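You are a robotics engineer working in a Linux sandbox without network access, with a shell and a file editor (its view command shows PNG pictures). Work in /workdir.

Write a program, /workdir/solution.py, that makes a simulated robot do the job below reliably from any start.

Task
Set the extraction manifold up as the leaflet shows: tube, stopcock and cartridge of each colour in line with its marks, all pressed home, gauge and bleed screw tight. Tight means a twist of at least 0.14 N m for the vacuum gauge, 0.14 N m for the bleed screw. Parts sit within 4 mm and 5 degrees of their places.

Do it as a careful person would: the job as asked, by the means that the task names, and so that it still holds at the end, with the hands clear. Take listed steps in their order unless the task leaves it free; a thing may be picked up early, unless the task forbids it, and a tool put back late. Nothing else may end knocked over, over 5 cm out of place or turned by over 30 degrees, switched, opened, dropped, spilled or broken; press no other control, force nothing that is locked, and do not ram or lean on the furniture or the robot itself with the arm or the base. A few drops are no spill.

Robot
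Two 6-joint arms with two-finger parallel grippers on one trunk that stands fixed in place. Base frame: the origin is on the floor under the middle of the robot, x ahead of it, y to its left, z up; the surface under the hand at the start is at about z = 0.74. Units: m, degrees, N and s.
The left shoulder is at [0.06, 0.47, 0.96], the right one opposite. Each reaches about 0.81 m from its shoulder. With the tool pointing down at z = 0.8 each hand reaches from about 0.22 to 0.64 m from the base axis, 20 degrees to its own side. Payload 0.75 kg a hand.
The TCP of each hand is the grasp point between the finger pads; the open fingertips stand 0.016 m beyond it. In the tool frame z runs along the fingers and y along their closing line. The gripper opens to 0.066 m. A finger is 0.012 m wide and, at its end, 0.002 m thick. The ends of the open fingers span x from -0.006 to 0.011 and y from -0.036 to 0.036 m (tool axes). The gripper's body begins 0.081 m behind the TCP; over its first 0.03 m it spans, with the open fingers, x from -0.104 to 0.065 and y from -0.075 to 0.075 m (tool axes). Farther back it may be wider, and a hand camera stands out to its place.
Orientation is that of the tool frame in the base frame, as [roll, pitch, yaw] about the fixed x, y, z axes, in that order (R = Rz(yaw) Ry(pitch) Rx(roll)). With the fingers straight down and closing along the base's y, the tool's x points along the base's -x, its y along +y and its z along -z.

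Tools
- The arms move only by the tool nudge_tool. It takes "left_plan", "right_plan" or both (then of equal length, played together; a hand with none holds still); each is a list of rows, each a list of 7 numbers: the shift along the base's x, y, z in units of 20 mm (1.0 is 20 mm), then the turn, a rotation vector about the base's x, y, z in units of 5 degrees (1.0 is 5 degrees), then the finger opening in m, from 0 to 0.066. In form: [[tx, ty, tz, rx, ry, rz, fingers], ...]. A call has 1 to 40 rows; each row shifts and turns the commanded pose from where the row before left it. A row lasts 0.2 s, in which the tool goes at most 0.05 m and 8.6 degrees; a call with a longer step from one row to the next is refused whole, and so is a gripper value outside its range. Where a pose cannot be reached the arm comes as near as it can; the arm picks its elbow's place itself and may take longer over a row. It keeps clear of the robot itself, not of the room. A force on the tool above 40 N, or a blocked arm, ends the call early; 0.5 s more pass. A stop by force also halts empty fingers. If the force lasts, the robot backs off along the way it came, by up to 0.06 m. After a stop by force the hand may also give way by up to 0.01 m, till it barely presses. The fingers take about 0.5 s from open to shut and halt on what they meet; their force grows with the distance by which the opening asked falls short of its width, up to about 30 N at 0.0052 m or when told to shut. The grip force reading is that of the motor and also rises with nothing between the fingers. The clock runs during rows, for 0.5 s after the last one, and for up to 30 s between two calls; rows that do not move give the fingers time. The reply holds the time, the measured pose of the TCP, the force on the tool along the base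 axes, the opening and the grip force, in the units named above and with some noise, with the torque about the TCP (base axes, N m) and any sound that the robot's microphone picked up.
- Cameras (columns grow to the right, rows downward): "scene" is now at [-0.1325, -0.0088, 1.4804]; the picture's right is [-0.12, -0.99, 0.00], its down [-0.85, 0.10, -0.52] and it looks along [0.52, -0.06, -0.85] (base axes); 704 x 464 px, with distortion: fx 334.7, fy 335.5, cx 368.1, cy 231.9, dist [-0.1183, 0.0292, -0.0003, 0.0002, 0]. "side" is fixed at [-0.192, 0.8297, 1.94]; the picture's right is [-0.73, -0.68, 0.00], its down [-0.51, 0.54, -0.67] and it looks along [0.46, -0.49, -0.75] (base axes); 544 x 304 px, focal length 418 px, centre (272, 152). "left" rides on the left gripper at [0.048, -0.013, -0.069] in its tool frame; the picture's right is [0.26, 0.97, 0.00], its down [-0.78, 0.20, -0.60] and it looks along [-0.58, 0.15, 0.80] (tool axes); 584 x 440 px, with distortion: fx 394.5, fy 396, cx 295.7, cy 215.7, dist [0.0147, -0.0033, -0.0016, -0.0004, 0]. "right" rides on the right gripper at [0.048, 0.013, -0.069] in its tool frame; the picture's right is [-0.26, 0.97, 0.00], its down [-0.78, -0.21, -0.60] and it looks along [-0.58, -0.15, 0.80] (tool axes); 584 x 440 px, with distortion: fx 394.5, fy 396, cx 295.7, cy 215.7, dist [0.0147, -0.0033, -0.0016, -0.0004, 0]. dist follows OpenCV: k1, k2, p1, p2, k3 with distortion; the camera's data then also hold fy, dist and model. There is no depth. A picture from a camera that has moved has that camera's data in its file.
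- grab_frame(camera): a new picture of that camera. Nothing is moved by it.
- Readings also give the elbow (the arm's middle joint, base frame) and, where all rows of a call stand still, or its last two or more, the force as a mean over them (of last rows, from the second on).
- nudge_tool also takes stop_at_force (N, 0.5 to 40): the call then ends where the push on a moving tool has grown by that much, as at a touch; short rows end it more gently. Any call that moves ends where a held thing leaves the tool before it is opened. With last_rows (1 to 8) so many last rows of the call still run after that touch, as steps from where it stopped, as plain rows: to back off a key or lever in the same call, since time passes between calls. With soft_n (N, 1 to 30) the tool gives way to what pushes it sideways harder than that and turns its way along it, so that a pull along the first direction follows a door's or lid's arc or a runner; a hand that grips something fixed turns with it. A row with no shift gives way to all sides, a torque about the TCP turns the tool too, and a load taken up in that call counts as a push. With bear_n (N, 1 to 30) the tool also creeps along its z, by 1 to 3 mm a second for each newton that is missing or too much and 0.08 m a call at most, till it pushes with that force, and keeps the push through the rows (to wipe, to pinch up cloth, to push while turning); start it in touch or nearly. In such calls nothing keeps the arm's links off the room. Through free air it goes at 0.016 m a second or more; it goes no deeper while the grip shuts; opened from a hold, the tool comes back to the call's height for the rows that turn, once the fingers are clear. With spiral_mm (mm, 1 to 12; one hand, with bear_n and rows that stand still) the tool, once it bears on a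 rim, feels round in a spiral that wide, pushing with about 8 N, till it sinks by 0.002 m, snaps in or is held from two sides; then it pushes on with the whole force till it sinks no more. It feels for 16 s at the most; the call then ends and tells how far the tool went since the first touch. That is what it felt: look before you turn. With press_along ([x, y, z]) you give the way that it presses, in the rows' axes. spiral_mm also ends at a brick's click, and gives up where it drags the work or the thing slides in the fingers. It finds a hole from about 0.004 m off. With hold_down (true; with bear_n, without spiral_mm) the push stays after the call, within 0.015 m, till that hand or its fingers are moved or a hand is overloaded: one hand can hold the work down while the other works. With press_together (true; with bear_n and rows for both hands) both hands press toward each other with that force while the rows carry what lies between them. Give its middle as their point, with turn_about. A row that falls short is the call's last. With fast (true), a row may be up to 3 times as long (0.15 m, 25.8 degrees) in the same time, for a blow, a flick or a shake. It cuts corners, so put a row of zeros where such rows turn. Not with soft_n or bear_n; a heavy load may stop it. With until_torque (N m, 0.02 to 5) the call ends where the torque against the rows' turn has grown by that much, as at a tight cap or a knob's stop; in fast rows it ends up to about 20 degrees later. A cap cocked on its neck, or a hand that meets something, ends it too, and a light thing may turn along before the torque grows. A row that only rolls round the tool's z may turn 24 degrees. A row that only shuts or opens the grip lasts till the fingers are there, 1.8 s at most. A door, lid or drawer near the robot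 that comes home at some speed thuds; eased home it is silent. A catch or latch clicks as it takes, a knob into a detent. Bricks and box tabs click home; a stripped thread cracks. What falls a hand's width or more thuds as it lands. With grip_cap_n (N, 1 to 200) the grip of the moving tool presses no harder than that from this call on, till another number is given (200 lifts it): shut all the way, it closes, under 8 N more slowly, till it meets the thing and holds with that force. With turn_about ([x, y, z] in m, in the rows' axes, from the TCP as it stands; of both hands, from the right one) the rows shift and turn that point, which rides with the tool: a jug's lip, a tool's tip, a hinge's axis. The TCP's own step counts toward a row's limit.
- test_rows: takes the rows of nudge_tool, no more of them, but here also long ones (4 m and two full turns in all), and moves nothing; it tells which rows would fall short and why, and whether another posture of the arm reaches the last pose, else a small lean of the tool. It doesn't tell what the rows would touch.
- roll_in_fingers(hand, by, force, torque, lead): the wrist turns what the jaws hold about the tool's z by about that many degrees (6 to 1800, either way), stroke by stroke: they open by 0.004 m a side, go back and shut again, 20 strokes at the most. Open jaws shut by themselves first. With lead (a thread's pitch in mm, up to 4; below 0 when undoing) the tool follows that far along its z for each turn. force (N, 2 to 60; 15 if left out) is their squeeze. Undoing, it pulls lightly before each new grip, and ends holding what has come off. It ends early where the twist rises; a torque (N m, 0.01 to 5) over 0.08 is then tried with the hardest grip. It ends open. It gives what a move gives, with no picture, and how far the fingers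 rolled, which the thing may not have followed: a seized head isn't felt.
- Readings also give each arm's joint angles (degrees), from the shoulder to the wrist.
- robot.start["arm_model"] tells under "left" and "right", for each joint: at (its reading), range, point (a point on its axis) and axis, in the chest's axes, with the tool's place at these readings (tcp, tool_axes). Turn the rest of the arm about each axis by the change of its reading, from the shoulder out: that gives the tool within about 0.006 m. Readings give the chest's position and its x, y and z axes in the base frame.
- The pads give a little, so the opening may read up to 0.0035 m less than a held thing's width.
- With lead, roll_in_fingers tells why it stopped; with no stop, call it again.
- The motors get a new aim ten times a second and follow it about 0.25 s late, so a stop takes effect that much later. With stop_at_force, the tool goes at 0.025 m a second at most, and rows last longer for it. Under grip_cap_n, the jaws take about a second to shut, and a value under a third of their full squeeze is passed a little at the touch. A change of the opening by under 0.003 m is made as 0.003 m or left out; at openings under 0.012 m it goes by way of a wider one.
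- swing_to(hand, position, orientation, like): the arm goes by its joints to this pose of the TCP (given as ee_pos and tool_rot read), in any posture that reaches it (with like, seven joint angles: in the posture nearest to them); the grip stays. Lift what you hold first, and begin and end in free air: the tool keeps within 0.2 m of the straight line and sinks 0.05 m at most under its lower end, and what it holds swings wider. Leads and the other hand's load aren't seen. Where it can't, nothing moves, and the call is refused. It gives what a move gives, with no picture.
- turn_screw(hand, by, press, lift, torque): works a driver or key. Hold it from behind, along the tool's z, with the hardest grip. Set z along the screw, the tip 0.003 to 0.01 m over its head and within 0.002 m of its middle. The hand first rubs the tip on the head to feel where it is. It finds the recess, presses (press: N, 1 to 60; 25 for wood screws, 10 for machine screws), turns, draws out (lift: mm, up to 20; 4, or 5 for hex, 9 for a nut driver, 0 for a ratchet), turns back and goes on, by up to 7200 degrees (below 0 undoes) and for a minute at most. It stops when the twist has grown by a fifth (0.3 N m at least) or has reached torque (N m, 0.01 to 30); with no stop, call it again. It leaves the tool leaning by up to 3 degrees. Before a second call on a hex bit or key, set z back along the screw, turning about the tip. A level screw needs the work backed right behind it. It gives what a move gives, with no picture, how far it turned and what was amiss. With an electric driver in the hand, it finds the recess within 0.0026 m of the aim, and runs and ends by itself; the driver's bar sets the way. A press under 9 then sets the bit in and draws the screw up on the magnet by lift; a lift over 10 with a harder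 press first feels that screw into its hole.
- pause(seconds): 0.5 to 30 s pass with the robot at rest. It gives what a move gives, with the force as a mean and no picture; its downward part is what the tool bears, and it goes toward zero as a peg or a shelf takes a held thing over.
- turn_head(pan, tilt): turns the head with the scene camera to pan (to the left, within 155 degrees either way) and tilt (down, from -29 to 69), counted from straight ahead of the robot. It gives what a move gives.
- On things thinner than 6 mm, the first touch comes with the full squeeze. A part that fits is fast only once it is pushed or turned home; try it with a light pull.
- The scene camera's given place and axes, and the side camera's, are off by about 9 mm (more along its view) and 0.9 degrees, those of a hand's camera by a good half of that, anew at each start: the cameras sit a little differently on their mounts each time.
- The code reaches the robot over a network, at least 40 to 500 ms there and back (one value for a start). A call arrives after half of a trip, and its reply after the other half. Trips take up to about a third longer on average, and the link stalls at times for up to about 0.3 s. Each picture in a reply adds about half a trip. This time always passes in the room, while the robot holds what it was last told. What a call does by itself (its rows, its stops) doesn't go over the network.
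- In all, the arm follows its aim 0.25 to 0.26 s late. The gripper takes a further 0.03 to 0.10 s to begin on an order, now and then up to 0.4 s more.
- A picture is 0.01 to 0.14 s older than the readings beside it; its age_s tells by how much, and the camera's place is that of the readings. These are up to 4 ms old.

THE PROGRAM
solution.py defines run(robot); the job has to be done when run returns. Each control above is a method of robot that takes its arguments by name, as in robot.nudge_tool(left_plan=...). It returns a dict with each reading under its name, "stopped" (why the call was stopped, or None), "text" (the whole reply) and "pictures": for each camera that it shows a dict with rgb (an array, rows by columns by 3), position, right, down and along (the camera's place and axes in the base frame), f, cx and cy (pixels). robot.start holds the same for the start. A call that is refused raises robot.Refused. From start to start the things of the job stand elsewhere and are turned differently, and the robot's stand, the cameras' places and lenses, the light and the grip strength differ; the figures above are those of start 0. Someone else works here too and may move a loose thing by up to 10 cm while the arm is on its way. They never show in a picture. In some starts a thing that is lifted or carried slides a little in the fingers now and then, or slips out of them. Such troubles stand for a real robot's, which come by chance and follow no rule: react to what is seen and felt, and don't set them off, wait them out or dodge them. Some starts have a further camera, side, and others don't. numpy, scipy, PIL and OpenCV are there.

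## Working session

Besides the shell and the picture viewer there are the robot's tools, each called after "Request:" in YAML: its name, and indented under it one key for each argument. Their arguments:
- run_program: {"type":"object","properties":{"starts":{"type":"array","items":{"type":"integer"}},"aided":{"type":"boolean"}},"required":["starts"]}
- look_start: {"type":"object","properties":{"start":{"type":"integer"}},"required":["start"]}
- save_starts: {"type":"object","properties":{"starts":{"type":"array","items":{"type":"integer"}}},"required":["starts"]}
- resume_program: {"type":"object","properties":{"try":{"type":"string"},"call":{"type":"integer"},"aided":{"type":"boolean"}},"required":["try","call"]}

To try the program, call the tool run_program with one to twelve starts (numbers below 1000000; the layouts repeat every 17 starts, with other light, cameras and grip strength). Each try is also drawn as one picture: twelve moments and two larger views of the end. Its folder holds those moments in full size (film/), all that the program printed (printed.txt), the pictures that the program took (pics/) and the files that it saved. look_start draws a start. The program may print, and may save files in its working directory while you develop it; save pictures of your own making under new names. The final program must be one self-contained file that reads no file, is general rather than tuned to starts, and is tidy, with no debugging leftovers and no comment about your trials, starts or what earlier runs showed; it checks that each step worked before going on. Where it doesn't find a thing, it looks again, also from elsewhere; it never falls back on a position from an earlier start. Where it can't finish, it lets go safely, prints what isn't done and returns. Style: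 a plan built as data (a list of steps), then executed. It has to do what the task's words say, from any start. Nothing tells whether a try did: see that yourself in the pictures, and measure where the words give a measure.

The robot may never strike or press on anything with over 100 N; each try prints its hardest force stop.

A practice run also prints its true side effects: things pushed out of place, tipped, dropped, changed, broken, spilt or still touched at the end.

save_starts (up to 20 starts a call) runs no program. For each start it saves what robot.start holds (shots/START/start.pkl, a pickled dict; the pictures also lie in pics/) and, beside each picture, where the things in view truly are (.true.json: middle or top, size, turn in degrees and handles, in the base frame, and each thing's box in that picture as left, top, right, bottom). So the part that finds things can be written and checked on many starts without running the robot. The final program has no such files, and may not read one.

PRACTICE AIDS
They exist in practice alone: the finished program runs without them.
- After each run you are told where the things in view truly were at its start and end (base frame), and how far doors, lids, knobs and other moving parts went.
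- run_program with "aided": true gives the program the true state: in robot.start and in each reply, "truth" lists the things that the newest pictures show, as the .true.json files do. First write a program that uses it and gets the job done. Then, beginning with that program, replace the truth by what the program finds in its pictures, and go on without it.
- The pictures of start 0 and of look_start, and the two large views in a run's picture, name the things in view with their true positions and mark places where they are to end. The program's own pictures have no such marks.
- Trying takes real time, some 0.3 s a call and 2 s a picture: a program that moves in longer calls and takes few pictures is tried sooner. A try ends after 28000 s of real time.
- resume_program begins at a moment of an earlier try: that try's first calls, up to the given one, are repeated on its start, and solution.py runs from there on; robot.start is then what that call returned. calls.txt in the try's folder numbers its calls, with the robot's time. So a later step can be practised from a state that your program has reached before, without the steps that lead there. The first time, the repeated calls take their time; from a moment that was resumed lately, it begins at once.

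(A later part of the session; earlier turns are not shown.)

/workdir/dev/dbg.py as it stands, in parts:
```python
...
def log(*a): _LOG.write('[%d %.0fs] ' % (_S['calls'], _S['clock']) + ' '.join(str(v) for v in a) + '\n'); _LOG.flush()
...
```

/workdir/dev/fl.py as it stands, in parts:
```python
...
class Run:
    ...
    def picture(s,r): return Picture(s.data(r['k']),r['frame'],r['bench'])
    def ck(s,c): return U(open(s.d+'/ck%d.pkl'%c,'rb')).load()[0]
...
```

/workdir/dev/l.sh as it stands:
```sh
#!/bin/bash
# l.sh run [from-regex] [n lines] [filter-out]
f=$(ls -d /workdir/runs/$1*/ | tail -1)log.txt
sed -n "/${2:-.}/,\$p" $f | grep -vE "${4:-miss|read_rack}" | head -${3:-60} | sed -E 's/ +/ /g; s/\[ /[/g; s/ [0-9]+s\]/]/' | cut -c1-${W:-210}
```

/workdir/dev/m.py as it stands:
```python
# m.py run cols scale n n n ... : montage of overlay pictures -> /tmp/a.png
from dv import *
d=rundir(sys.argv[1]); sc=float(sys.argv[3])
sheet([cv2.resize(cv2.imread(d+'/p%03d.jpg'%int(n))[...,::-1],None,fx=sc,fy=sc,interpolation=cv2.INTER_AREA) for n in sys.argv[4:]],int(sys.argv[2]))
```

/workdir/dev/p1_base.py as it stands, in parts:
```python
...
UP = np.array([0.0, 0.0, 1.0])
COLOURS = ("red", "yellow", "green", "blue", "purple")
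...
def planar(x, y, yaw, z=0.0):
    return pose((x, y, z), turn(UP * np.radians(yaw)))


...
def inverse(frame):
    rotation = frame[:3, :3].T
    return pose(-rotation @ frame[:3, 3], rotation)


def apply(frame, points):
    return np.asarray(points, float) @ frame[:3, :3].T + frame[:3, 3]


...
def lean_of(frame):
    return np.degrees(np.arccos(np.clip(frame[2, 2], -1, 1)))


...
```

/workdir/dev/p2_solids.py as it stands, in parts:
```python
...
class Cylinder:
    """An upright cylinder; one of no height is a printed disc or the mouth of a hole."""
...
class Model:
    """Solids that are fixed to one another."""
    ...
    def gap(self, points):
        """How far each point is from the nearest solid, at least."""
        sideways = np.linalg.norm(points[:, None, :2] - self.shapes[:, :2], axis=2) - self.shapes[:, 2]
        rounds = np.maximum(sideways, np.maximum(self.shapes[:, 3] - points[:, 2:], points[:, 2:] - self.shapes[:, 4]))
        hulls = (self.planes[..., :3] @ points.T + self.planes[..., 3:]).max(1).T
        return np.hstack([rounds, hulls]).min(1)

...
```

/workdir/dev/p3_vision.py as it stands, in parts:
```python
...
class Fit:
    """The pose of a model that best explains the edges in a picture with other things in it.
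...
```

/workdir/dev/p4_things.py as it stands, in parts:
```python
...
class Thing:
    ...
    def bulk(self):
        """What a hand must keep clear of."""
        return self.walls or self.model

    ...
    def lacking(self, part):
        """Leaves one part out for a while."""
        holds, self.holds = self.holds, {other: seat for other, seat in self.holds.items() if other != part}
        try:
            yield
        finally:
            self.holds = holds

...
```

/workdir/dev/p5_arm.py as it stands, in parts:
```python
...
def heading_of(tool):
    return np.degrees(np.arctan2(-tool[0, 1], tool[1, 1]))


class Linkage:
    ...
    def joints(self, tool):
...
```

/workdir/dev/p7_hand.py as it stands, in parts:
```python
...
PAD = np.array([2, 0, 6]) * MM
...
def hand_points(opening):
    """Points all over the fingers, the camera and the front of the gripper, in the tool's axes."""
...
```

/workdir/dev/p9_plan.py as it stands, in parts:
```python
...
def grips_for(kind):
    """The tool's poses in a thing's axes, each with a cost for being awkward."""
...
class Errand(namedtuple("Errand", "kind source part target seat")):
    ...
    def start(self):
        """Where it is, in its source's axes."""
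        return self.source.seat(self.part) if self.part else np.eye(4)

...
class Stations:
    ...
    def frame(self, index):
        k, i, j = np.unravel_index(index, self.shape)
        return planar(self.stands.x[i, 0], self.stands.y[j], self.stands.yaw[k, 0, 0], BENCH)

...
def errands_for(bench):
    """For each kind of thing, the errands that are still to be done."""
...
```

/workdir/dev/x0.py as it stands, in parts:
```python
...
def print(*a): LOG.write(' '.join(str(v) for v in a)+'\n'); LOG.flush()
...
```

```bash
cd /workdir/dev; W=170 ./l.sh 035_start18 '=====.*red stopcock' 40 'miss|read_rack|nudge|TRUE' | cut -c1-150; W=170 ./l.sh 035_start25 '=====.*green cartridge' 120 'miss|read_rack|nudge|TRUE|regard_load' | cut -c1-130 | head -60
```

```text
[467] ===== red stopcock right cost 0.33 tilt 28 head 115 turns 0 0
[469] fit p150 find<look<approach<fetch s0.98 w0.98 d0.39 n359 ch [-0.2 0.4 2.6] [0.2 0.1 -0.1]
[471] fit p151 look<line_up<approach<fetch s0.95 w0.92 d0.29 n275 ch [-0.3 -0.5 0.2] [-0.2 -0.1 -0. ]
[475] fit p152 look<line_up<approach<fetch s0.90 w0.85 d0.24 n286 ch [0.2 0.1 -0.1] [-0.2 0. -0.1]
[478] fit p153 regard_load<fetch<fit s0.80 w0.66 d1.21 n64 ch [0.2 0.5 0.1] [1.2 0.8 0.1]
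[480] fit p154 regard_load<look<approach<insert s0.75 w0.51 d1.36 n61 ch [0.1 0.5 0. ] [1. 0.7 0.4]
[480] fit p154 find<look<approach<insert s0.86 w0.22 d0.74 n331 ch [0.7 -1.4 -1.4] [-0.2 0.2 0.4]
[480] fit p154 find<look<approach<insert s0.85 w0.21 d0.76 n330 ch [-5.4 0.7 -1.3] [-0.3 0.1 3.3]
[480] fit p154 find<look<approach<insert s0.20 w0.13 d1.45 n360 ch [-0.4 4.1 0.1] [-0. -0. -0.3]
[480] fit p154 find<look<approach<insert s0.19 w0.12 d2.08 n236 ch [3.5 5.8 -0. ] [-0. 0. -1.8]
[480] TROUBLE Lost the lid was not found @ look:1129<approach:1617<insert:1707<deliver:2059<fit:2051
[483] LOCATE lid 0.8761336 (406.0 -0.6 807.0|0.0 0.0 -87.7)
[485] fit p155 find<seek<inspect<recover s0.95 w0.86 d0.80 n391 ch [-0.1 2.6 1.3] [-0.1 -0. 0.1]
[485] CK 485 step 9
[488] TROUBLE Trouble the right arm was stopped: stopped in row 4 (right hand): the force on the tool passed its limit at 40 N (the readings are from 
[495] CK 495 step 9
[502] fit p156 regard_load<look<approach<insert s0.73 w0.57 d1.31 n64 ch [0.1 0.5 0. ] [1. 0.6 1. ]
[502] fit p156 find<look<approach<insert s0.00 w0.00 d11.49 n0 ch [0. 0. 0.] [0. 0. 0.]
[502] fit p156 find<look<approach<insert s0.03 w0.01 d4.07 n178 ch [0.8 1.8 0. ] [0. -0. 0.3]
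[502] fit p156 find<look<approach<insert s0.06 w0.01 d5.90 n224 ch [-0.6 -1.1 0. ] [0. -0. 0.6]
[502] fit p156 find<look<approach<insert s0.16 w0.02 d3.69 n225 ch [0.2 10.3 0.2] [0. -0. 1.2]
[502] TROUBLE Lost the lid was not found @ look:1129<approach:1617<insert:1707<deliver:2059<fit:2051
[509] CRASH UnboundLocalError("cannot access local variable 'route' where it is not associated with a value") travel:1210<park:1223<park:1974<recover:
[889] ===== green cartridge left cost 0.20 tilt 28 head -0 turns 15 15
[891] fit p258 find<look<approach<fetch s0.90 w0.77 d0.87 n194 ch [-0.3 -0. 0.7] [0.1 -0.2 -0.1]
[893] fit p259 look<line_up<approach<fetch s0.86 w0.67 d0.67 n184 ch [0.3 -0.1 0.6] [0. -0.2 -0.1]
[895] fit p260 look<line_up<approach<fetch s0.82 w0.65 d0.23 n317 ch [-0.2 -0.4 -0.8] [0.2 -0. -0. ]
[900] fit p262 find<look<approach<insert s0.80 w0.45 d1.24 n233 ch [0.9 0.7 -0.7] [-0.3 -0.1 0. ]
[902] fit p263 look<line_up<approach<insert s0.85 w0.84 d0.78 n210 ch [0.4 -0.6 -0.2] [-0.1 -0. -0. ]
[904] fit p264 look<line_up<approach<insert s0.84 w0.58 d0.75 n224 ch [0.3 0.1 -0.2] [-0.1 -0.1 0. ]
[907] fit p265 look<line_up<approach<insert s0.87 w0.75 d0.75 n224 ch [-0.2 -0.1 -0.1] [-0.1 -0. -0. ]
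[907] over (-0.7, 0) (-0.5 0.7 13.3|0.2 0.0 -0.0)
[909] load (1.0 1.4 9.1|0.2 0.5 0.0) slid (-1.9 -0.1 2.0|-0.0 1.5 -0.3)
[911] fit p267 tug<snap_in<insert<deliver s0.89 w0.86 d0.75 n205 ch [0.1 0.2 -4.1] [-0.2 -0.1 0. ]
[911] TUG risen 7.8 lid -0.2 (1.2 1.4 17.1|0.5 0.3 0.0)
[913] fit p268 look<line_up<insert<deliver s0.83 w0.62 d0.78 n215 ch [-0.1 -0.5 -0.1] [-0.1 -0.1 -0. ]
[913] over (-1.8, 0) (-2.1 0.1 9.8|0.0 0.8 -0.0)
[915] load (-1.3 -0.1 7.4|0.1 -0.7 0.0) slid (-2.0 -0.1 1.9|-0.1 1.6 -0.3)
[917] fit p270 tug<snap_in<insert<deliver s0.85 w0.70 d0.80 n204 ch [0. -0.2 -4.4] [-0.2 0. 0. ]
[917] TUG risen 8.7 lid -0.0 (-1.2 -0.2 16.0|0.2 -0.6 0.0)
[922] fit p271 look<line_up<insert<deliver s0.85 w0.71 d0.76 n215 ch [0.2 -0.3 0. ] [-0.1 -0.1 -0. ]
[922] over (-0.7, 1.3) (-0.3 1.0 11.9|-0.1 -0.3 -0.0)
[924] load (2.1 1.8 9.3|-0.1 0.2 -0.2) slid (-3.0 -0.2 2.0|-0.2 2.8 -0.4)
[926] fit p273 tug<snap_in<insert<deliver s0.87 w0.84 d0.75 n205 ch [0.2 -0.1 -3.9] [-0.3 -0. 0. ]
[926] TUG risen 7.5 lid -0.2 (2.0 1.8 17.0|0.3 0.7 -0.3)
[928] fit p274 look<line_up<insert<deliver s0.83 w0.60 d0.80 n210 ch [0.1 0.2 -0.2] [-0.1 -0. 0. ]
[928] over (-0.7, -1.3) (-0.5 -1.3 11.3|0.2 0.3 -0.2)
[930] load (2.9 -2.3 9.8|-0.1 -0.4 -0.2) slid (-4.3 -0.2 2.3|-0.2 4.0 -0.4)
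[932] fit p276 tug<snap_in<insert<deliver s0.88 w0.85 d0.85 n188 ch [0. -0. -4.8] [-0.3 -0.1 -0. ]
[932] TUG risen 9.7 lid 0.1 (3.8 -2.3 19.6|0.3 -1.0 -0.4)
[935] fit p277 look<line_up<insert<deliver s0.83 w0.66 d0.81 n198 ch [0.4 -0.1 0.3] [-0.1 -0. -0.1]
[935] over (0.7, 0) (0.5 -0.2 12.0|-0.1 0.2 0.2)
[937] load (4.8 -0.2 9.4|-0.1 -1.1 0.0) slid (-4.1 -0.2 2.4|-0.2 3.7 -0.4)
[939] fit p279 tug<snap_in<insert<deliver s0.83 w0.80 d0.83 n191 ch [-0.3 0.4 -4.5] [-0.3 -0. 0. ]
[939] TUG risen 8.6 lid -0.2 (5.3 -1.5 18.3|0.1 -1.3 -0.0)
[942] fit p280 look<line_up<insert<deliver s0.82 w0.63 d0.79 n207 ch [0. 0. -0.2] [-0.1 -0. 0.1]
[942] over (-2, 1.8) (-1.8 1.1 12.2|-0.1 0.5 -0.0)
[944] load (0.7 0.8 7.3|-0.2 -0.7 0.0) slid (-5.2 -0.2 3.0|-0.1 4.5 -0.4)
[946] fit p282 tug<snap_in<insert<deliver s0.75 w0.36 d0.92 n206 ch [-1.1 -0.1 -0.1] [-0.2 -0.4 -0.3]
[946] TUG risen 0.4 lid 0.1 (-1.3 0.3 7.7|0.1 0.5 0.3)
[951] fit p283 look<line_up<insert<deliver s0.46 w0.37 d1.06 n207 ch [0.4 -1.1 0.1] [0.1 -0. -0.2]
[953] fit p284 look<line_up<insert<deliver s0.37 w0.29 d1.16 n212 ch [0.4 -0.2 -0.1] [0. 0.1 -0.1]
[953] fit p284 find<look<line_up<insert s0.39 w0.25 d1.71 n213 ch [-0.2 2.6 1.4] [0.2 0.2 -1.9]
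[953] fit p284 find<look<line_up<insert s0.38 w0.19 d1.70 n208 ch [1.9 4.3 1.6] [0.2 0. 1.1]
[953] fit p284 find<look<line_up<insert s0.12 w0.02 d1.84 n367 ch [-2.6 -10.7 -0.6] [-0. 0.1 -1. ]
[953] fit p284 find<look<line_up<insert s0.18 w0.08 d1.74 n333 ch [2.7 8.2 1. ] [0. 0. 4.1]
[953] TROUBLE Lost the lid was not found @ look:1129<line_up:1625<insert:1711<deliver:2059<fit:2051
[956] LOCATE lid 0.91558963 (452.6 -10.2 807.0|0.0 0.0 -67.9)
[958] fit p285 find<seek<inspect<recover s0.92 w0.85 d0.57 n588 ch [-1. 3.2 1.3] [0.2 -0.1 -0.2]
[958] CK 958 step 10
[960] fit p286 find<look<approach<insert s0.93 w0.87 d0.85 n240 ch [-2.3 0.4 0.9] [-0.4 -0.2 0.2]
[962] fit p287 look<line_up<approach<insert s0.83 w0.81 d0.80 n198 ch [0.3 -0.7 -0.4] [-0.2 0. 0. ]
[965] fit p288 look<line_up<approach<insert s0.83 w0.75 d0.80 n210 ch [0.3 0.1 -0.1] [-0.2 -0.1 0. ]
[965] over (-0.7, 0) (-1.5 0.6 11.1|-0.3 0.1 0.1)
[967] load (2.0 -0.3 7.0|-0.1 -1.3 0.2) slid (-4.1 -0.2 3.5|-0.1 4.2 -0.4)
[970] PUSH 10 False [-0. 0.2 -1.4]
[971] load (1.8 -0.2 5.6|-0.0 0.0 -0.1) slid (-4.3 -0.2 3.5|-0.1 4.3 -0.4)
[973] PUSH 16 False [0.2 -0.6 -1.2]
[974] load (2.6 -0.5 4.6|0.0 -0.3 -0.2) slid (-4.3 -0.2 3.7|-0.1 4.1 -0.4)
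[976] PUSH 21 True [0.1 0.4 -3.3]
[977] load (2.2 -0.2 1.4|-0.1 0.2 0.1) slid (-4.3 -0.2 3.8|-0.1 4.3 -0.4)
[980] fit p293 check_part<insert<deliver<fit s0.78 w0.28 d0.57 n342 ch [1.6 -0.1 0.2] [-0.2 0. -0. ]
[980] fit p293 check_part<insert<deliver<fit s0.78 w0.42 d1.04 n119 ch [0. 0.2 0.5] [-0.6 1.1 -0. ]
```

```bash
cd /workdir/dev; W=200 ./l.sh 035_start25 '=====.*green cartridge' 400 'read_rack|fit p|nudge|miss|TUG' | grep -E "over|load|TRUE|PUSH" | sed 's/ foot.*//; s/green cartridge in lid//; s/yaw [-0-9.]* //' | awk '{ if ($2=="TRUE") printf "   %s", $0; else printf "\n%s", $0 }' | cut -c1-170 | head -48; W=200 ./l.sh 035_start25 '^.907 .*over' 60 'read_rack|fit p|TRUE|TUG|load|over' | head -24 | sed 's/<insert<deliver//' | cut -c1-100
```

```text
[907] over (-0.7, 0) (-0.5 0.7 13.3|0.2 0.0 -0.0)   [907] TRUE  [-5.4 0.3 186. ] tilts 0 1
[909] load (1.0 1.4 9.1|0.2 0.5 0.0) slid (-1.9 -0.1 2.0|-0.0 1.5 -0.3)   [909] TRUE  [-3.6 1.7 182. ] tilts 0 2
[913] over (-1.8, 0) (-2.1 0.1 9.8|0.0 0.8 -0.0)   [913] TRUE  [-5.4 0.3 183. ] tilts 0 1
[915] load (-1.3 -0.1 7.4|0.1 -0.7 0.0) slid (-2.0 -0.1 1.9|-0.1 1.6 -0.3)   [915] TRUE  [-5.4 0.3 180. ] tilts 0 0
[922] over (-0.7, 1.3) (-0.3 1.0 11.9|-0.1 -0.3 -0.0)   [922] TRUE  [-5. 1.2 185. ] tilts 0 1
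[924] load (2.1 1.8 9.3|-0.1 0.2 -0.2) slid (-3.0 -0.2 2.0|-0.2 2.8 -0.4)   [924] TRUE  [-2.3 2.2 182. ] tilts 0 0
[928] over (-0.7, -1.3) (-0.5 -1.3 11.3|0.2 0.3 -0.2)   [928] TRUE  [-2.7 -1. 184. ] tilts 0 1
[930] load (2.9 -2.3 9.8|-0.1 -0.4 -0.2) slid (-4.3 -0.2 2.3|-0.2 4.0 -0.4)   [930] TRUE  [-0.4 -0.9 182. ] tilts 0 1
[935] over (0.7, 0) (0.5 -0.2 12.0|-0.1 0.2 0.2)   [935] TRUE  [-2.2 -0.1 185. ] tilts 0 2
[937] load (4.8 -0.2 9.4|-0.1 -1.1 0.0) slid (-4.1 -0.2 2.4|-0.2 3.7 -0.4)   [937] TRUE  [0.4 0.9 182. ] tilts 0 0
[942] over (-2, 1.8) (-1.8 1.1 12.2|-0.1 0.5 -0.0)   [942] TRUE  [-5. 1.2 185. ] tilts 0 2
[944] load (0.7 0.8 7.3|-0.2 -0.7 0.0) slid (-5.2 -0.2 3.0|-0.1 4.5 -0.4)   [944] TRUE  [-3.1 0.4 180. ] tilts 0 3   [953] TRUE manifold tank [0.435, -0.002, 0.787] -65.0
[965] over (-0.7, 0) (-1.5 0.6 11.1|-0.3 0.1 0.1)   [965] TRUE  [-6.3 0.7 184. ] tilts 0 2
[967] load (2.0 -0.3 7.0|-0.1 -1.3 0.2) slid (-4.1 -0.2 3.5|-0.1 4.2 -0.4)   [967] TRUE  [-5.4 0.3 180. ] tilts 0 1
[970] PUSH 10 False [-0. 0.2 -1.4]
[971] load (1.8 -0.2 5.6|-0.0 0.0 -0.1) slid (-4.3 -0.2 3.5|-0.1 4.3 -0.4)   [971] TRUE  [-4. 0.8 179. ] tilts 0 2
[973] PUSH 16 False [0.2 -0.6 -1.2]
[974] load (2.6 -0.5 4.6|0.0 -0.3 -0.2) slid (-4.3 -0.2 3.7|-0.1 4.1 -0.4)   [974] TRUE  [-4. 0.8 178. ] tilts 0 3
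[976] PUSH 21 True [0.1 0.4 -3.3]
[977] load (2.2 -0.2 1.4|-0.1 0.2 0.1) slid (-4.3 -0.2 3.8|-0.1 4.3 -0.4)   [977] TRUE  [-4. 0.8 174. ] tilts 0 3   [980] TRUE  [-4. 0.8 174. ] tilts 0 3
[998] over (-0.7, 0) (-1.4 -0.2 12.2|-0.0 -0.1 0.2)   [998] TRUE yellow cartridge in lid [-39.8 -0.2 186. ] tilts 0 0
[1000] load (-0.6 0.2 -2.0|0.2 0.2 -0.0) slid (0.7 -0.1 0.1|-0.1 0.1 0.4)   [1000] TRUE yellow cartridge in lid [-38.5 0.3 171. ] tilts 0 0
[1002] PUSH 10 False [-0.5 2. -17.8]
[1003] load (-4.8 1.8 -19.9|0.6 2.0 -0.2) slid (0.6 -0.1 0.2|-0.1 0.1 0.4)   [1003] TRUE yellow cartridge in lid [-41.6 0.7 154. ] tilts 0 2
[1006] PUSH 16 False [-0.2 -0.8 0.2]
[1007] load (-4.1 1.5 -19.6|0.3 -0.2 0.0) slid (0.7 -0.1 0.2|-0.1 0.0 0.4)   [1007] TRUE yellow cartridge in lid [-43. 0.2 154. ] tilts 0 1
[1009] PUSH 21 False [-0.4 0. -0.1]
[1010] load (-4.2 1.9 -19.6|0.6 -0.1 -0.0) slid (0.7 -0.0 0.2|-0.1 0.0 0.4)   [1010] TRUE yellow cartridge in lid [-42.5 1.1 154. ] tilts 0 1
[1012] PUSH 26 False [-0.7 0.3 -0.2]
[1013] load (-5.0 1.9 -19.9|0.3 0.1 -0.3) slid (0.7 -0.1 0.2|-0.1 0.1 0.4)   [1013] TRUE yellow cartridge in lid [-43.9 0.6 154. ] tilts 0 1   [1016] TRUE manifold tank [
[1035] over (-0.7, 0) (-0.5 -0.1 11.7|-0.0 0.0 0.1)   [1035] TRUE red cartridge in lid [-73.8 0.2 184. ] tilts 0 0
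[1037] load (-1.1 -0.1 6.4|0.2 1.0 -0.1) slid (-1.7 -0.0 -0.2|-0.0 1.7 -0.1)   [1037] TRUE red cartridge in lid [-73.4 1.1 179. ] tilts 0 1
[1039] PUSH 10 False [0.6 -1.1 -1.5]
[1040] load (-1.2 -0.1 5.3|0.2 0.9 -0.0) slid (-2.9 -0.1 0.2|-0.0 2.5 -0.0)   [1040] TRUE red cartridge in lid [-72.5 0.7 178. ] tilts 0 2
[1042] PUSH 16 True [1. -1.9 -3.5]
[1043] load (-1.5 -0.3 1.5|0.1 2.9 -0.6) slid (-5.0 0.0 0.0|-0.0 5.2 -0.6)   [1043] TRUE red cartridge in lid [-72.5 0.7 174. ] tilts 0 3   [1046] TRUE red cartridge in l
[908] nudge l 5 lower<snap_in F [4.8 -3.6 14.9] w13.9 z942.6
[908] miss [2.5 -1.1 10. ] [-0.7 -0.9 0.1]
[910] nudge l 5 lower<tug<snap_in<insert F [-0.5 1.9 -5.3] w13.9 z950.4
[910] miss [0.3 -0.1 -2.2] [0.1 0.1 0. ]
[912] nudge l 3 go<line_up F [10.5 -13.8 0.6] w13.9 z943.2
[912] miss [-0.3 -0.2 -2.2] [0.1 -0. -0. ]
[914] nudge l 5 lower<snap_in F [6.5 -9.8 4.5] w13.9 z940.6
[914] miss [-0.2 0. 8.8] [-0.4 -0.3 0. ]
[916] nudge l 5 lower<tug<snap_in<insert F [0.1 0.5 -5.8] w13.9 z949.3
[916] miss [0.1 -0.3 -1.3] [-0. 0. 0.]
[918] nudge l 3 go<line_up F [-9.1 11.3 -2.3] w13.9 z944.0
[918] miss [-1.2 -1.3 -1.3] [-0. -0.1 0. ]
[919] nudge l 3 go<line_up F [-2.5 2.2 -5.8] w13.9 z946.5
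[919] miss [-0.7 -1.8 1.2] [-0.1 -0.1 -0. ]
[920] nudge l 3 go<line_up F [9. -13.2 0.5] w13.9 z943.7
[920] miss [-1.1 -0. -1.7] [0.2 0.1 0.1]
[921] nudge l 3 go<line_up F [0.3 1. -5.4] w13.9 z945.1
[921] miss [-0.1 -0.4 -0.2] [-0.1 0.1 -0.1]
[923] nudge l 5 lower<snap_in F [1.1 -1.5 13.3] w13.9 z942.5
[923] miss [2.1 -1.7 10.8] [-0.8 -0.7 -0.1]
[925] nudge l 5 lower<tug<snap_in<insert F [-1.7 0.5 -5.9] w13.9 z950.1
[925] miss [0.2 -0.5 -2.5] [0.4 0.2 -0.1]
[927] nudge l 3 go<line_up F [10.4 -12.7 0.2] w13.9 z944.5
[927] miss [0.4 -0.6 -0.9] [0.3 0. -0.1]
```

```bash
cd /workdir/dev; cat > t56.py <<'EOF'
import re,sys,glob,numpy as np
for d in sorted(sum([glob.glob('/workdir/runs/%s*/log.txt'%a) for a in sys.argv[1:]],[])):
    print(d.split('/')[-2]); row=None
    for l in open(d):
        m=re.search(r'===== (\w+ (?:stopcock|cartridge)) (\w)\w+ cost (\S+) tilt (\d+)',l)
        if '=====' in l or 'DONE' in l:
            if row: print(' ',row[0],' '.join(row[1]),'| end',row[2])
            row=['%-16s %s t%s'%(m[1],m[2],m[4]),[],''] if m else None; continue
        if not row: continue
        m=re.search(r'\] load \((\S+) (\S+) (\S+)\|(\S+) (\S+) ',l)
        if m: z=float(m[3]); row[1].append('(%s,%s)%s'%(m[1],m[2],m[3])); fresh=True
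        m=re.search(r'TRUE .* in lid \[\s*(\S+)\s+(\S+)\s+(\S+)\s*\] yaw (\S+) tilts (\S+) (\S+)',l)
        if m:
            if row[1] and row[1][-1][0]=='(' and '/' not in row[1][-1]: row[1][-1]+='/%d'%(float(m[3])-(127 if 'stopcock' in row[0] else 174))
            row[2]='tilt %s'%m[6]+(' yaw %s'%m[4] if 'stopcock' in row[0] else '')
        m=re.search(r'PUSH (\d+) (\w)',l)
        if m: row[1].append('P'+m[1]+('!' if m[2]=='T' else ''))
        if 'TUG risen' in l: row[1].append('TUG')
        if 'TOP ' in l: row[1].append('TOP')
    if row: print(' ',row[0],' '.join(row[1]),'| end',row[2])
EOF
python t56.py 035_start20 035_start25 | cut -c1-220
```

```text
035_start20
  red stopcock     r t20 (-0.2,0.5)6.1/6 P10! (0.9,-0.1)0.2/0 | end tilt 0 yaw 0.0
  yellow stopcock  r t20 (-0.3,-0.7)7.4/8 TUG (0.7,0.1)0.9/1 P10 (0.5,0.0)0.9/1 P16! (0.8,-0.1)-0.2/0 | end tilt 0 yaw 0.0
  green stopcock   r t10 (-0.5,0.8)5.2/6 P10 (-0.1,0.2)2.4/3 P16 (0.0,0.0)0.7/1 P21! (0.6,0.0)-0.4/0 | end tilt 0 yaw 1.0
  blue stopcock    r t10 (0.5,0.2)0.6/1 P10 (0.2,0.1)1.2/2 P16! (0.6,-0.6)-0.3/0 | end tilt 0 yaw 1.0
  purple stopcock  r t10 (0.4,0.5)0.5 P10 (0.6,0.8)2.4 P16 (0.5,0.7)1.0 P21! (0.6,0.6)-0.4 | end 
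  purple cartridge l t20 (0.6,0.4)5.8 P10 (-0.1,0.1)6.3 P16! (-1.1,0.3)3.2 | end 
  blue cartridge   l t20 (0.0,-0.4)5.5/4 P10 (-0.6,-0.5)5.1/4 P16! (-0.3,-0.7)1.6/0 | end tilt 1
  green cartridge  l t10 (-1.3,0.1)6.8/4 P10 (-1.6,0.2)5.1/2 P16! (-3.0,1.1)3.7/0 | end tilt 1
  yellow cartridge l t0 (-0.2,-0.2)5.4/5 P10 (-0.7,0.0)5.6/5 P16 (-1.2,-0.0)7.8/7 TUG P21! (-2.0,-0.2)0.8/0 | end tilt 0
  red cartridge    l t0 (0.7,0.0)4.2/4 P10 (0.4,0.3)4.5/4 P16! (1.0,1.2)0.6/0 | end tilt 1
035_start25
  red stopcock     r t35 (0.2,0.6)0.7/1 P10 (0.2,0.9)1.1/1 P16 (0.4,0.5)1.4/2 P21! (1.3,1.5)-1.6/0 | end tilt 0 yaw -1.0
  yellow stopcock  r t20 (0.3,0.1)2.0/2 P10 (-1.0,2.2)8.8/9 P16 (-1.8,3.7)10.9/11 P21 (-1.8,3.5)9.1/9 P26 (-2.7,1.6)-2.4/8 | end tilt 3 yaw -2.0
  green stopcock   r t20 (0.5,0.2)2.4/3 P10 (0.2,0.1)1.7/1 P16 (0.0,-0.4)1.8/1 P21! (0.9,-1.1)0.6/0 | end tilt 0 yaw -2.0
  blue stopcock    r t10 (0.2,0.6)0.4/1 P10 (-0.1,0.5)0.8/1 P16 (0.1,1.2)0.4/1 P21! (-0.0,1.7)-1.2/0 | end tilt 0 yaw 0.0
  purple stopcock  r t10 (0.3,-0.3)0.9 P10 (0.1,0.1)0.9 P16! (0.1,0.4)-0.5 | end 
  purple cartridge l t42 (0.7,0.2)7.4 TUG P10 (-0.1,0.3)5.6 P16! (-1.6,0.3)1.3 | end 
  blue cartridge   l t35 (0.3,-0.1)5.9/5 P10 (0.1,-0.1)5.1/4 P16! (-0.3,-0.1)0.6/0 | end tilt 0
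  green cartridge  l t28 (1.0,1.4)9.1/8 TUG (-1.3,-0.1)7.4/6 TUG (2.1,1.8)9.3/8 TUG (2.9,-2.3)9.8/8 TUG (4.8,-0.2)9.4/8 TUG (0.7,0.8)7.3/6 TUG (2.0,-0.3)7.0/6 P10 (1.8,-0.2)5.6/5 P16 (2.6,-0.5)4.6/4 P21! (2.2,-0.2)1.4/0 
  yellow cartridge l t35 (-0.6,0.2)-2.0/-3 P10 (-4.8,1.8)-19.9/-20 P16 (-4.1,1.5)-19.6/-20 P21 (-4.2,1.9)-19.6/-20 P26 (-5.0,1.9)-19.9/-20 | end tilt 1
  red cartridge    l t20 (-1.1,-0.1)6.4/5 P10 (-1.2,-0.1)5.3/4 P16! (-1.5,-0.3)1.5/0 | end tilt 3
```

```bash
cd /workdir/dev; grep -hE "close_on<fetch" ../runs/035_start2[05]/log.txt | sed -E 's/.* w([0-9.]+) .*/\1/' | tr '\n' ' '; echo; cat > t57.py <<'EOF'
from fl import *
import sys
def cart(c,d,b0,b1):
    r=lambda *a: Cylinder(0,0,*a)
    return Model([r(4,0,10,"clear",.3),r(d,12,b0,"clear",.5),r(d,b0,b1,c),r(d,b1,72.5,"clear",.2),r(20,72.5,74,"clear",.2)])
def mute(m):
    import copy
    S=[copy.copy(s) for s in m.solids]
    for s in S:
        if isinstance(s,Cylinder) and s.shape[4]>0.0795 and abs(s.shape[0])<0.09: s.trust=0
    return Model(S)
V=[(15.6,45,71),(16,45,71),(16,46,72),(15.6,46,72),(16.3,45,71)]
out={v:[] for v in V}
for run in ('035_start20','035_start25'):
    L=Run(run); seen=set()
    for r in L.fits:
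        if r['who'].startswith('regard_load<load_over<snap') and isinstance(r['model'].solids[-1],Cylinder) and r['n'] not in seen and r['truth']:
            seen.add(r['n']); c=r['model'].solids[2].look; T={t['name']:t for t in r['truth']}
            t=T.get(c+' cartridge')
            if not t or not 0.9135<t['centre'][2]<0.9235: continue
            pic=L.picture(r); lm,lf=[(m,f) for m,f in r['others'] if len(m.solids)>18 and abs(f[2,3]-0.807)<0.004][0]
            seat=np.array([(COLOURS.index(c)-2)*.034,0,.07]); oth=[o for o in r['others'] if o[0] is not lm]
            lid=Fit(pic,mute(lm),oth+[(r['model'],r['result'])],lf,pivot=seat+UP*.008,slack=(2.5,2.5,2.5,.3,.3,.5),searches=(14,6,4))
            tz=t['centre'][2]*1e3-914; tool=r['others'][0][1]; taken=inverse(tool)@r['guess']
            row=[]
            for v in V:
                f=Fit(pic,cart(c,*v),oth+[(lm,lid.frame)],r['guess'],(3,1.2,3,1.2,5,6),apply(inverse(taken),PAD),(16,6,4),planar(0,0,heading_of(inverse(taken)))[:3,:3])
                e=apply(planar(0,0,-heading_of(tool)),f.frame[:3,3]-apply(lid.frame,seat))*1e3; e[2]-=tz
                row.append('%5.1f %4.1f s%.2f'%(e[0],e[2],f.support))
                if tz<5.5: out[v].append((e[0],e[1],e[2],f.support))
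            print(r['n'],c[:3],'z%d'%round(tz),'lid',(lid.change[:3]*1e3).round(1),'|'.join(row))
for v in V: print(v,np.mean(out[v],0).round(2),np.std(out[v],0).round(2))
EOF
python t57.py
```

```text
37.2 14.8 14.8 14.8 14.6 14.4 25.8 38.6 24.4 10.8 10.8 10.8 10.6 10.4 14.0 14.0 14.0 14.0 14.0 37.5 14.3 14.9 14.9 14.3 14.3 26.0 38.4 24.5 10.5 10.9 10.9 10.9 10.9 14.3 13.9 13.9 14.3 14.3 
249 blu z4 lid [ 1.1 -0.3 -0.2]  -1.2  1.9 s0.73| -1.0  2.1 s0.80| -0.2  0.9 s0.77| -0.7  1.0 s0.72| -2.3  2.5 s0.63
250 blu z4 lid [ 0.7 -0.3 -0.2]  -1.3  1.5 s0.73| -2.5  2.2 s0.69| -0.4  0.5 s0.79| -0.9  0.7 s0.77| -4.7  2.7 s0.72
251 blu z0 lid [ 0.9 -0.6  0.1]  -1.3  1.8 s0.72| -0.9  1.7 s0.78| -0.2  0.7 s0.78| -0.9  0.9 s0.73| -0.7  1.5 s0.71
260 gre z4 lid [ 0.5  0.1 -0.1]  -1.6  2.1 s0.72| -1.0  1.7 s0.73| -0.3  0.7 s0.79| -0.8  1.1 s0.76| -0.8  1.3 s0.78
261 gre z2 lid [0.1 0.2 0.1]  -1.9  3.0 s0.81| -1.3  2.7 s0.81| -0.8  1.4 s0.80| -1.7  2.2 s0.75| -0.8  2.5 s0.78
262 gre z0 lid [-1.2  1.1  0.2]  -1.8  3.5 s0.80| -1.4  3.2 s0.82| -0.8  1.9 s0.79| -1.5  2.6 s0.76| -0.8  3.0 s0.77
271 yel z5 lid [ 0.1 -0.3 -0.1]  -0.7  0.6 s0.71| -0.4  0.4 s0.66| -0.8  0.1 s0.70| -0.7  0.5 s0.72| -0.2  0.3 s0.69
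272 yel z5 lid [-0.4 -0.1  0.2]  -0.7  0.5 s0.70| -0.7  0.5 s0.67| -0.4  0.1 s0.67| -0.8  0.4 s0.72| -0.5  0.5 s0.67
273 yel z7 lid [-0.6 -0.1  2.8]  -0.6 -1.9 s0.74| -0.4 -2.2 s0.74| -0.4 -2.3 s0.76| -0.6 -2.0 s0.73| -0.3 -2.2 s0.72
275 yel z0 lid [-1.3 -0.7  0.2]  -0.6  0.5 s0.76| -0.2  0.2 s0.70| -0.6  0.5 s0.71| -0.8  0.8 s0.70| -0.4  0.6 s0.64
284 red z4 lid [ 0.   0.1 -0.1]   0.3  0.1 s0.68|  0.3 -0.1 s0.69|  0.0  0.0 s0.68| -0.3  0.3 s0.70| -0.1  0.6 s0.67
285 red z4 lid [-0.1  0.5  0.2]   0.2 -0.0 s0.70|  0.3 -0.3 s0.69|  0.1 -0.0 s0.73| -0.2  0.2 s0.68|  0.2  0.3 s0.64
286 red z0 lid [0.2 1.2 0.2]  -0.0  0.2 s0.71|  0.4 -0.1 s0.68|  0.1  0.1 s0.75| -0.4  0.3 s0.70|  0.2  0.4 s0.72
254 blu z5 lid [1.5 0.2 0.1]  -1.3  0.8 s0.83| -0.9  0.6 s0.77|  0.7 -0.6 s0.77| -0.3 -0.1 s0.80| -0.5  0.8 s0.67
255 blu z4 lid [1.6 0.2 0.1]  -1.6  1.0 s0.75| -1.2  0.8 s0.75|  0.4 -0.5 s0.74| -0.6  0.1 s0.76| -0.8  0.9 s0.71
256 blu z0 lid [ 1.5  0.2 -0. ]  -1.8  0.7 s0.82| -1.4  0.6 s0.73|  0.1 -0.8 s0.73| -0.8 -0.2 s0.79| -1.0  0.6 s0.71
266 gre z8 lid [0.4 0.4 0.1]  -0.0  0.9 s0.66|  0.5  0.8 s0.68|  1.8 -0.6 s0.63|  1.0  0.1 s0.64|  0.8  1.0 s0.59
269 gre z6 lid [ 0.3 -0.1 -0.3]  -1.9  1.5 s0.72| -1.4  1.5 s0.69| -0.1  0.2 s0.63| -0.9  0.8 s0.67|  1.6  1.0 s0.46
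272 gre z8 lid [0.3 0.4 0.2]   2.1  1.3 s0.69|  4.8  0.9 s0.53|  3.0  0.4 s0.64|  2.8  0.4 s0.64|  5.7  0.7 s0.53
275 gre z8 lid [0.4 0.2 0.5]   2.0  1.1 s0.67|  2.6  1.1 s0.62|  3.3  0.4 s0.68|  2.9  0.5 s0.64|  2.8  1.2 s0.56
278 gre z8 lid [-0.1  0.1  0.1]   4.4  1.1 s0.71|  4.7  1.0 s0.66|  5.6  0.3 s0.69|  5.2  0.5 s0.68|  5.3  1.3 s0.58
281 gre z6 lid [-0.   0.4  0.2]   0.0  1.1 s0.66|  0.6  1.0 s0.64|  0.7  0.0 s0.65| -0.6 -0.0 s0.70|  1.0  1.1 s0.57
289 gre z6 lid [ 2.   0.  -0.1]  -1.2  0.8 s0.65|  0.1  0.9 s0.63|  0.1 -0.0 s0.66| -0.3  0.0 s0.68| -0.1  0.9 s0.54
290 gre z5 lid [ 2.   0.1 -0.3]  -0.9  0.7 s0.63| -0.1  0.7 s0.59|  0.0 -0.2 s0.64| -0.5 -0.2 s0.64|  0.0  0.7 s0.53
291 gre z4 lid [ 2.4 -0.2 -0.3]  -0.6  0.6 s0.59|  1.0  0.9 s0.61|  0.5 -0.2 s0.64| -0.4 -0.3 s0.63|  1.0  0.9 s0.54
292 gre z0 lid [1.7 0.1 0.1]   0.0  1.2 s0.62|  1.2  1.3 s0.65|  0.9  0.3 s0.66| -0.0  0.2 s0.64|  1.3  1.3 s0.58
314 red z5 lid [ 0.1 -0.   0. ]  -1.3  1.2 s0.73| -1.0  1.0 s0.74| -0.0  0.4 s0.67| -0.6  0.6 s0.68| -0.8  1.1 s0.72
315 red z4 lid [-0.2 -0.1 -0. ]  -1.4  1.0 s0.76| -1.0  0.8 s0.79|  0.4  0.1 s0.66| -0.5  0.3 s0.71| -0.6  1.2 s0.61
316 red z0 lid [ 0.2 -0.2  0. ]  -1.3  1.9 s0.65| -0.7  2.1 s0.61|  2.1  0.6 s0.49|  0.8  0.8 s0.58| -0.3  2.4 s0.51
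(15.6, 45, 71) [-0.99  0.04  1.18  0.72] [0.66 0.12 0.89 0.06]
(16, 45, 71) [-0.6   0.09  1.09  0.71] [0.86 0.23 0.93 0.07]
(16, 46, 72) [0.04 0.15 0.29 0.71] [0.65 0.15 0.62 0.07]
(15.6, 46, 72) [-0.6   0.05  0.59  0.71] [0.5  0.12 0.71 0.05]
(16.3, 45, 71) [-0.6  -0.02  1.24  0.67] [1.17 0.34 0.83 0.08]
```

```bash
cd /workdir/dev; W=200 ./l.sh 035_start20 '=====.*green stopcock' 90 'read_rack|TRUE|regard' | sed 's/<line_up<approach<fetch//' | awk '/nudge/{printf "\n%s", $0; next} /miss/{printf "  %s", $0; next} {printf "\n%s", $0}' | sed -E 's/\[[0-9]+\] miss/miss/' | cut -c1-130 | head -52; W=200 ./l.sh 035_start20 '^.527 ' 500 'read_rack|TRUE|regard|fit p' | awk '/close_on|go</{print $1,$2,$3,$4,$5}' | awk '{print $5}' | sort | uniq -c | sort -rn | head
```

```text
[695] ===== green stopcock right cost 0.24 tilt 10 head 102 turns 0 0
[696] nudge r 19 go<travel<approach<fetch F [1.6 1.5 4.5] w22.8 z848.3  miss [1.1 -1.3 3. ] [0. -0.4 -0.1]
[697] fit p191 find<look<approach<fetch s0.98 w0.98 d0.49 n253 ch [0.3 0.4 1.2] [0.3 0.1 0.2]
[698] nudge r 8 go F [1.7 1.6 3.4] w22.8 z815.0  miss [-0.9 0.5 -1.6] [0.1 0.2 -0. ]
[699] fit p192 look s0.92 w0.89 d0.35 n208 ch [-0.3 -0.5 0.6] [-0. 0. -0.]
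[700] nudge r 6 go F [-1.7 -4. 10.2] w22.8 z785.5  miss [1.2 0.6 3.4] [0.1 -0.2 0.2]
[701] nudge r 3 go F [-3. -3.2 9.7] w22.8 z785.4  miss [1.4 0.8 3.3] [0.2 -0.2 0.3]
[702] nudge r 3 go F [5.7 0.6 13.3] w22.8 z785.3  miss [1.6 1.1 3.2] [0.3 -0.4 0.2]
[703] nudge r 3 go F [-1.5 -3.1 11.8] w22.8 z785.3  miss [1.4 1. 3.1] [0.4 -0.3 0.1]
[704] nudge r 3 go F [5.1 2. 13.3] w22.8 z785.2  miss [0.9 0.8 3. ] [0.4 -0.2 -0.1]
[705] nudge r 3 go F [-3.2 -6.1 12.2] w22.8 z785.3  miss [0.9 0.7 3.2] [0.3 -0.2 -0.2]
[706] fit p193 look s0.93 w0.89 d0.21 n321 ch [0.3 0.1 -0.3] [0.1 0. 0. ]
[707] nudge r 3 go F [2.9 -0.5 15.9] w22.8 z785.3  miss [1.8 1.3 3.4] [0.4 -0.5 0.1]
[708] nudge r 3 go F [1. -1.7 12.6] w22.8 z785.3  miss [1.5 1.2 3.4] [0.4 -0.4 0. ]
[709] nudge r 3 go F [-4.1 -5.9 10.7] w22.8 z785.4  miss [0.5 1. 3.5] [0.4 -0.2 -0.3]
[710] nudge r 3 go F [-4.2 -5.5 12.1] w22.8 z785.4  miss [1.4 1.2 3.5] [0.3 -0.3 -0. ]
[711] nudge r 3 go F [-4.6 -6. 14.5] w22.8 z785.4  miss [1.4 1.1 3.5] [0.2 -0.3 -0. ]
[712] nudge r 3 go F [2.8 0.1 17.6] w22.8 z785.2  miss [1.8 1.5 3.3] [0.5 -0.4 0. ]
[713] fit p194 look s0.89 w0.81 d0.21 n308 ch [0.1 0.4 -0.1] [0. 0. 0.]
[714] nudge r 3 go F [-6.5 -7.3 11.3] w22.8 z785.1  miss [0.5 1.4 3.3] [0.5 -0.2 -0.3]
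[715] nudge r 3 go F [-8.1 -7.7 13. ] w22.8 z785.1  miss [0.6 1.4 3.3] [0.5 -0.2 -0.3]
[716] nudge r 3 go F [-7.4 -8. 13.8] w22.8 z785.3  miss [1.3 1.5 3.5] [0.3 -0.3 0.1]
[717] nudge r 3 go F [-1.7 -2.9 15.5] w22.8 z785.3  miss [1.3 1.6 3.5] [0.4 -0.3 0.2]
[718] nudge r 3 go F [-5.4 -6.7 16.6] w22.8 z785.3  miss [1.3 1.5 3.5] [0.3 -0.3 0.1]
[719] nudge r 3 go F [-4.8 -7.4 18. ] w22.8 z785.4  miss [1.3 1.4 3.6] [0.2 -0.3 0. ]
[720] fit p195 look s0.90 w0.82 d0.21 n311 ch [0. 0. 0.] [0.1 0. -0. ]
[721] nudge r 3 go F [-1.8 -4.5 19. ] w22.8 z785.4  miss [1.3 1.4 3.6] [0.3 -0.3 0.1]
[722] nudge r 3 go F [-1.4 -2.4 18.3] w22.8 z785.4  miss [1.6 1.8 3.6] [0.4 -0.3 0.2]
[723] nudge r 3 go F [1.1 -1.1 18.7] w22.8 z785.3  miss [1.4 1.8 3.5] [0.4 -0.3 0.1]
[724] nudge r 3 go F [-4. -6.6 20.1] w22.8 z785.3  miss [0.7 1.4 3.5] [0.4 -0.1 -0.2]
[725] nudge r 3 go F [2.9 -0.5 23. ] w22.8 z785.1  miss [1.2 1.9 3.3] [0.6 -0.3 -0.2]
[726] nudge r 3 go F [-7.5 -7. 17.4] w22.8 z785.2  miss [0.7 1.6 3.4] [0.6 -0.1 -0.3]
[727] fit p196 look s0.92 w0.85 d0.21 n318 ch [0.1 -0.3 0.2] [0.1 0.1 -0.1]
[728] nudge r 3 go F [-2.9 -4.1 19.5] w22.8 z785.2  miss [0.9 1.6 3.2] [0.5 -0.2 -0.3]
[729] nudge r 3 go F [-1.3 -1.5 22.9] w22.8 z785.2  miss [0.8 1.5 3.2] [0.5 -0.2 -0.4]
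[730] nudge r 3 go F [1.5 -0.4 22.8] w22.8 z785.2  miss [0.9 1.5 3.2] [0.5 -0.2 -0.4]
[731] nudge r 3 go F [-5.3 -6.2 23.6] w22.8 z785.2  miss [1. 1.5 3.2] [0.5 -0.3 -0.4]
[732] nudge r 3 go F [-5.8 -5.8 21.9] w22.8 z785.3  miss [1.1 1.5 3.3] [0.4 -0.3 -0.4]
[733] nudge r 3 go F [-2.7 -4.9 25.4] w22.8 z785.3  miss [1.4 1.6 3.3] [0.4 -0.4 -0.3]
[734] fit p197 look s0.92 w0.86 d0.21 n310 ch [-0.1 0.2 -0.1] [0.1 0. 0.1]
[735] nudge r 1 grip<close_on<fetch<fit F [-5.2 -5.3 21.7] w10.8 z785.5
[736] nudge r 8 go<rise<fetch<fit F [0.8 -0.2 -6.1] w10.8 z826.3  miss [-3.7 -4.3 -9.2] [-1.2 0.6 0.5]
[738] nudge r 17 go<travel<approach<insert F [1.5 2.1 3.2] w10.8 z900.5  miss [-2.7 -3.4 -24.6] [-2.3 1.2 -0. ]
[739] nudge r 3 go<travel<approach<insert F [5.5 9.4 -1.1] w10.8 z937.0  miss [-0.5 2.4 11.9] [0.8 -0.6 0.1]
[740] nudge r 3 go<travel<approach<insert F [-0.8 0. 3. ] w10.8 z923.5  miss [-1.5 -0.5 -1.6] [-0.2 -0.1 0. ]
[741] fit p199 find<look<approach<insert s0.95 w0.90 d0.24 n462 ch [-1.4 1.8 -0.8] [-0.3 -0.2 0.2]
[742] nudge r 7 go<line_up<approach<insert F [-11.8 -16.3 -2.6] w10.8 z907.7  miss [0.6 0.6 -1.5] [-0.2 -0.1 0.2]
[743] fit p200 look<line_up<approach<insert s0.85 w0.75 d0.31 n468 ch [-0.4 0.4 -0.6] [-0.3 0. 0.1]
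[744] nudge r 4 go<line_up<approach<insert F [12.8 20.9 0.9] w10.8 z894.0  miss [-0.4 -1.1 -3.7] [-0.5 0.2 -0. ]
[745] nudge r 3 go<line_up<approach<insert F [-1.1 -2.1 -6. ] w10.8 z900.1  miss [0.1 2. 2.4] [0.5 -0. -0. ]
[746] nudge r 3 go<line_up<approach<insert F [13.4 20.5 0.4] w10.8 z895.6
     44 go<line_up<approach<fetch
     41 go<tighten<screw_in
     25 go<line_up<approach<insert
     13 grip<close_on<tighten<screw_in
      9 go<travel<approach<insert
      8 go<travel<approach<fetch
      7 grip<close_on<fetch<fit
      7 go<rise<fetch<fit
      6 grip<let_go<insert<deliver
      6 go<rise<let_go<insert
```

```bash
cd /workdir/dev; cat > t58.py <<'EOF'
from fl import *
L=Run('035_start20'); crew=L.ck(695); b=crew.bench; E=errands_for(b)
e=[e for e in E['stopcock'] if 'green' in e.name][0]; h=crew.hands[1]; P=hand_points(.023)
for g,a in grips_for('stopcock'):
    t=e.source.frame@e.start@g
    if heading_of(g)>0:
      with e.source.lacking(e.part) as _:
        pts=apply(t,P); o=[]
        for th in b.things:
            gp=th.bulk.gap(apply(inverse(th.frame),pts)); o.append((gp.min()*1e3,th.name,(P[gp.argmin()]*1e3).round()))
        o.sort(key=lambda x:x[0])
        print('head %.0f tilt %.0f'%(heading_of(g),180-lean_of(g)),'pitch %.0f'%np.degrees(h.linkage.joints(t)[4]),'%.1f %s %s'%o[0],'| %.1f %s %s'%o[1])
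EOF
python t58.py; python m.py 035_start20 2 1 192 197
```

```text
head 90 tilt 0 pitch 63 2.3 lid [ 23.  75. -81.] | 8.0 stopcock rack [  2. -24.  -9.]
head 90 tilt 10 pitch 50 2.0 lid [ 23.  75. -81.] | 7.9 stopcock rack [  2. -24.  -9.]
head 90 tilt 20 pitch 39 -0.6 lid [ 44.  75. -81.] | 7.2 stopcock rack [  2. -24.  -9.]
head 90 tilt 28 pitch 32 -3.0 lid [  2.  75. -81.] | 3.5 tank [ 44.  75. -81.]
head 90 tilt 35 pitch 29 -0.6 lid [ 23.  75. -81.] | 1.4 tank [ 23.  75. -81.]
head 78 tilt 0 pitch 63 -2.0 lid [ 66.  36. -56.] | 4.0 tank [ 66.  27. -56.]
head 78 tilt 10 pitch 53 -1.6 lid [ 44.  75. -81.] | 3.7 tank [ 66.  36. -56.]
head 78 tilt 20 pitch 44 -5.3 lid [ 23.  75. -81.] | -0.1 tank [ 48.  36. -69.]
head 78 tilt 28 pitch 40 -3.0 lid [  2.  75. -81.] | -2.0 tank [ 65.  75. -81.]
head 78 tilt 35 pitch 39 -3.5 lid [  2.  75. -81.] | -1.7 tank [ 28.  38. -59.]
head 102 tilt 0 pitch 63 2.3 lid [ 23.  75. -81.] | 8.0 stopcock rack [ 14. -24.  -9.]
head 102 tilt 10 pitch 48 3.6 lid [  2.  75. -81.] | 6.7 stopcock rack [ 14. -24.  -9.]
head 102 tilt 20 pitch 34 0.3 lid [-20.  75. -81.] | 7.3 stopcock rack [  2. -24.  -9.]
head 102 tilt 28 pitch 25 2.4 lid [-20.  75. -81.] | 6.6 stopcock rack [  2. -24.  -9.]
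head 102 tilt 35 pitch 20 -1.2 lid [-41.  75. -81.] | 6.2 stopcock rack [  2. -24.  -9.]
head 65 tilt 0 pitch 63 -2.0 lid [ 66.  27. -56.] | 4.0 tank [ 66.  18. -56.]
head 65 tilt 10 pitch 56 -5.3 lid [ 65.  75. -81.] | 0.5 tank [ 66.  27. -56.]
head 65 tilt 20 pitch 51 -1.9 tank [ 66.  27. -56.] | -0.9 lid [ 23.  56. -81.]
head 65 tilt 28 pitch 49 -3.6 lid [ 32.  27. -82.] | -1.2 tank [ 65.  38. -81.]
head 65 tilt 35 pitch 50 -2.3 tank [ 48.  27. -69.] | -1.2 lid [  2.  56. -81.]
head 115 tilt 0 pitch 63 2.3 lid [  2.  75. -81.] | 7.9 stopcock rack [ 13. -22.  -4.]
head 115 tilt 10 pitch 47 -0.1 lid [-20.  75. -81.] | 5.8 stopcock rack [ 14. -24.  -9.]
head 115 tilt 20 pitch 31 0.9 lid [-41.  75. -81.] | 3.7 stopcock rack [ 14. -24.  -9.]
head 115 tilt 28 pitch 19 1.5 lid [-41.  75. -81.] | 3.5 stopcock rack [ 14. -24.  -9.]
head 115 tilt 35 pitch 10 2.2 stopcock rack [ 15. -26. -14.] | 6.5 lid [-62.  75. -81.]
```

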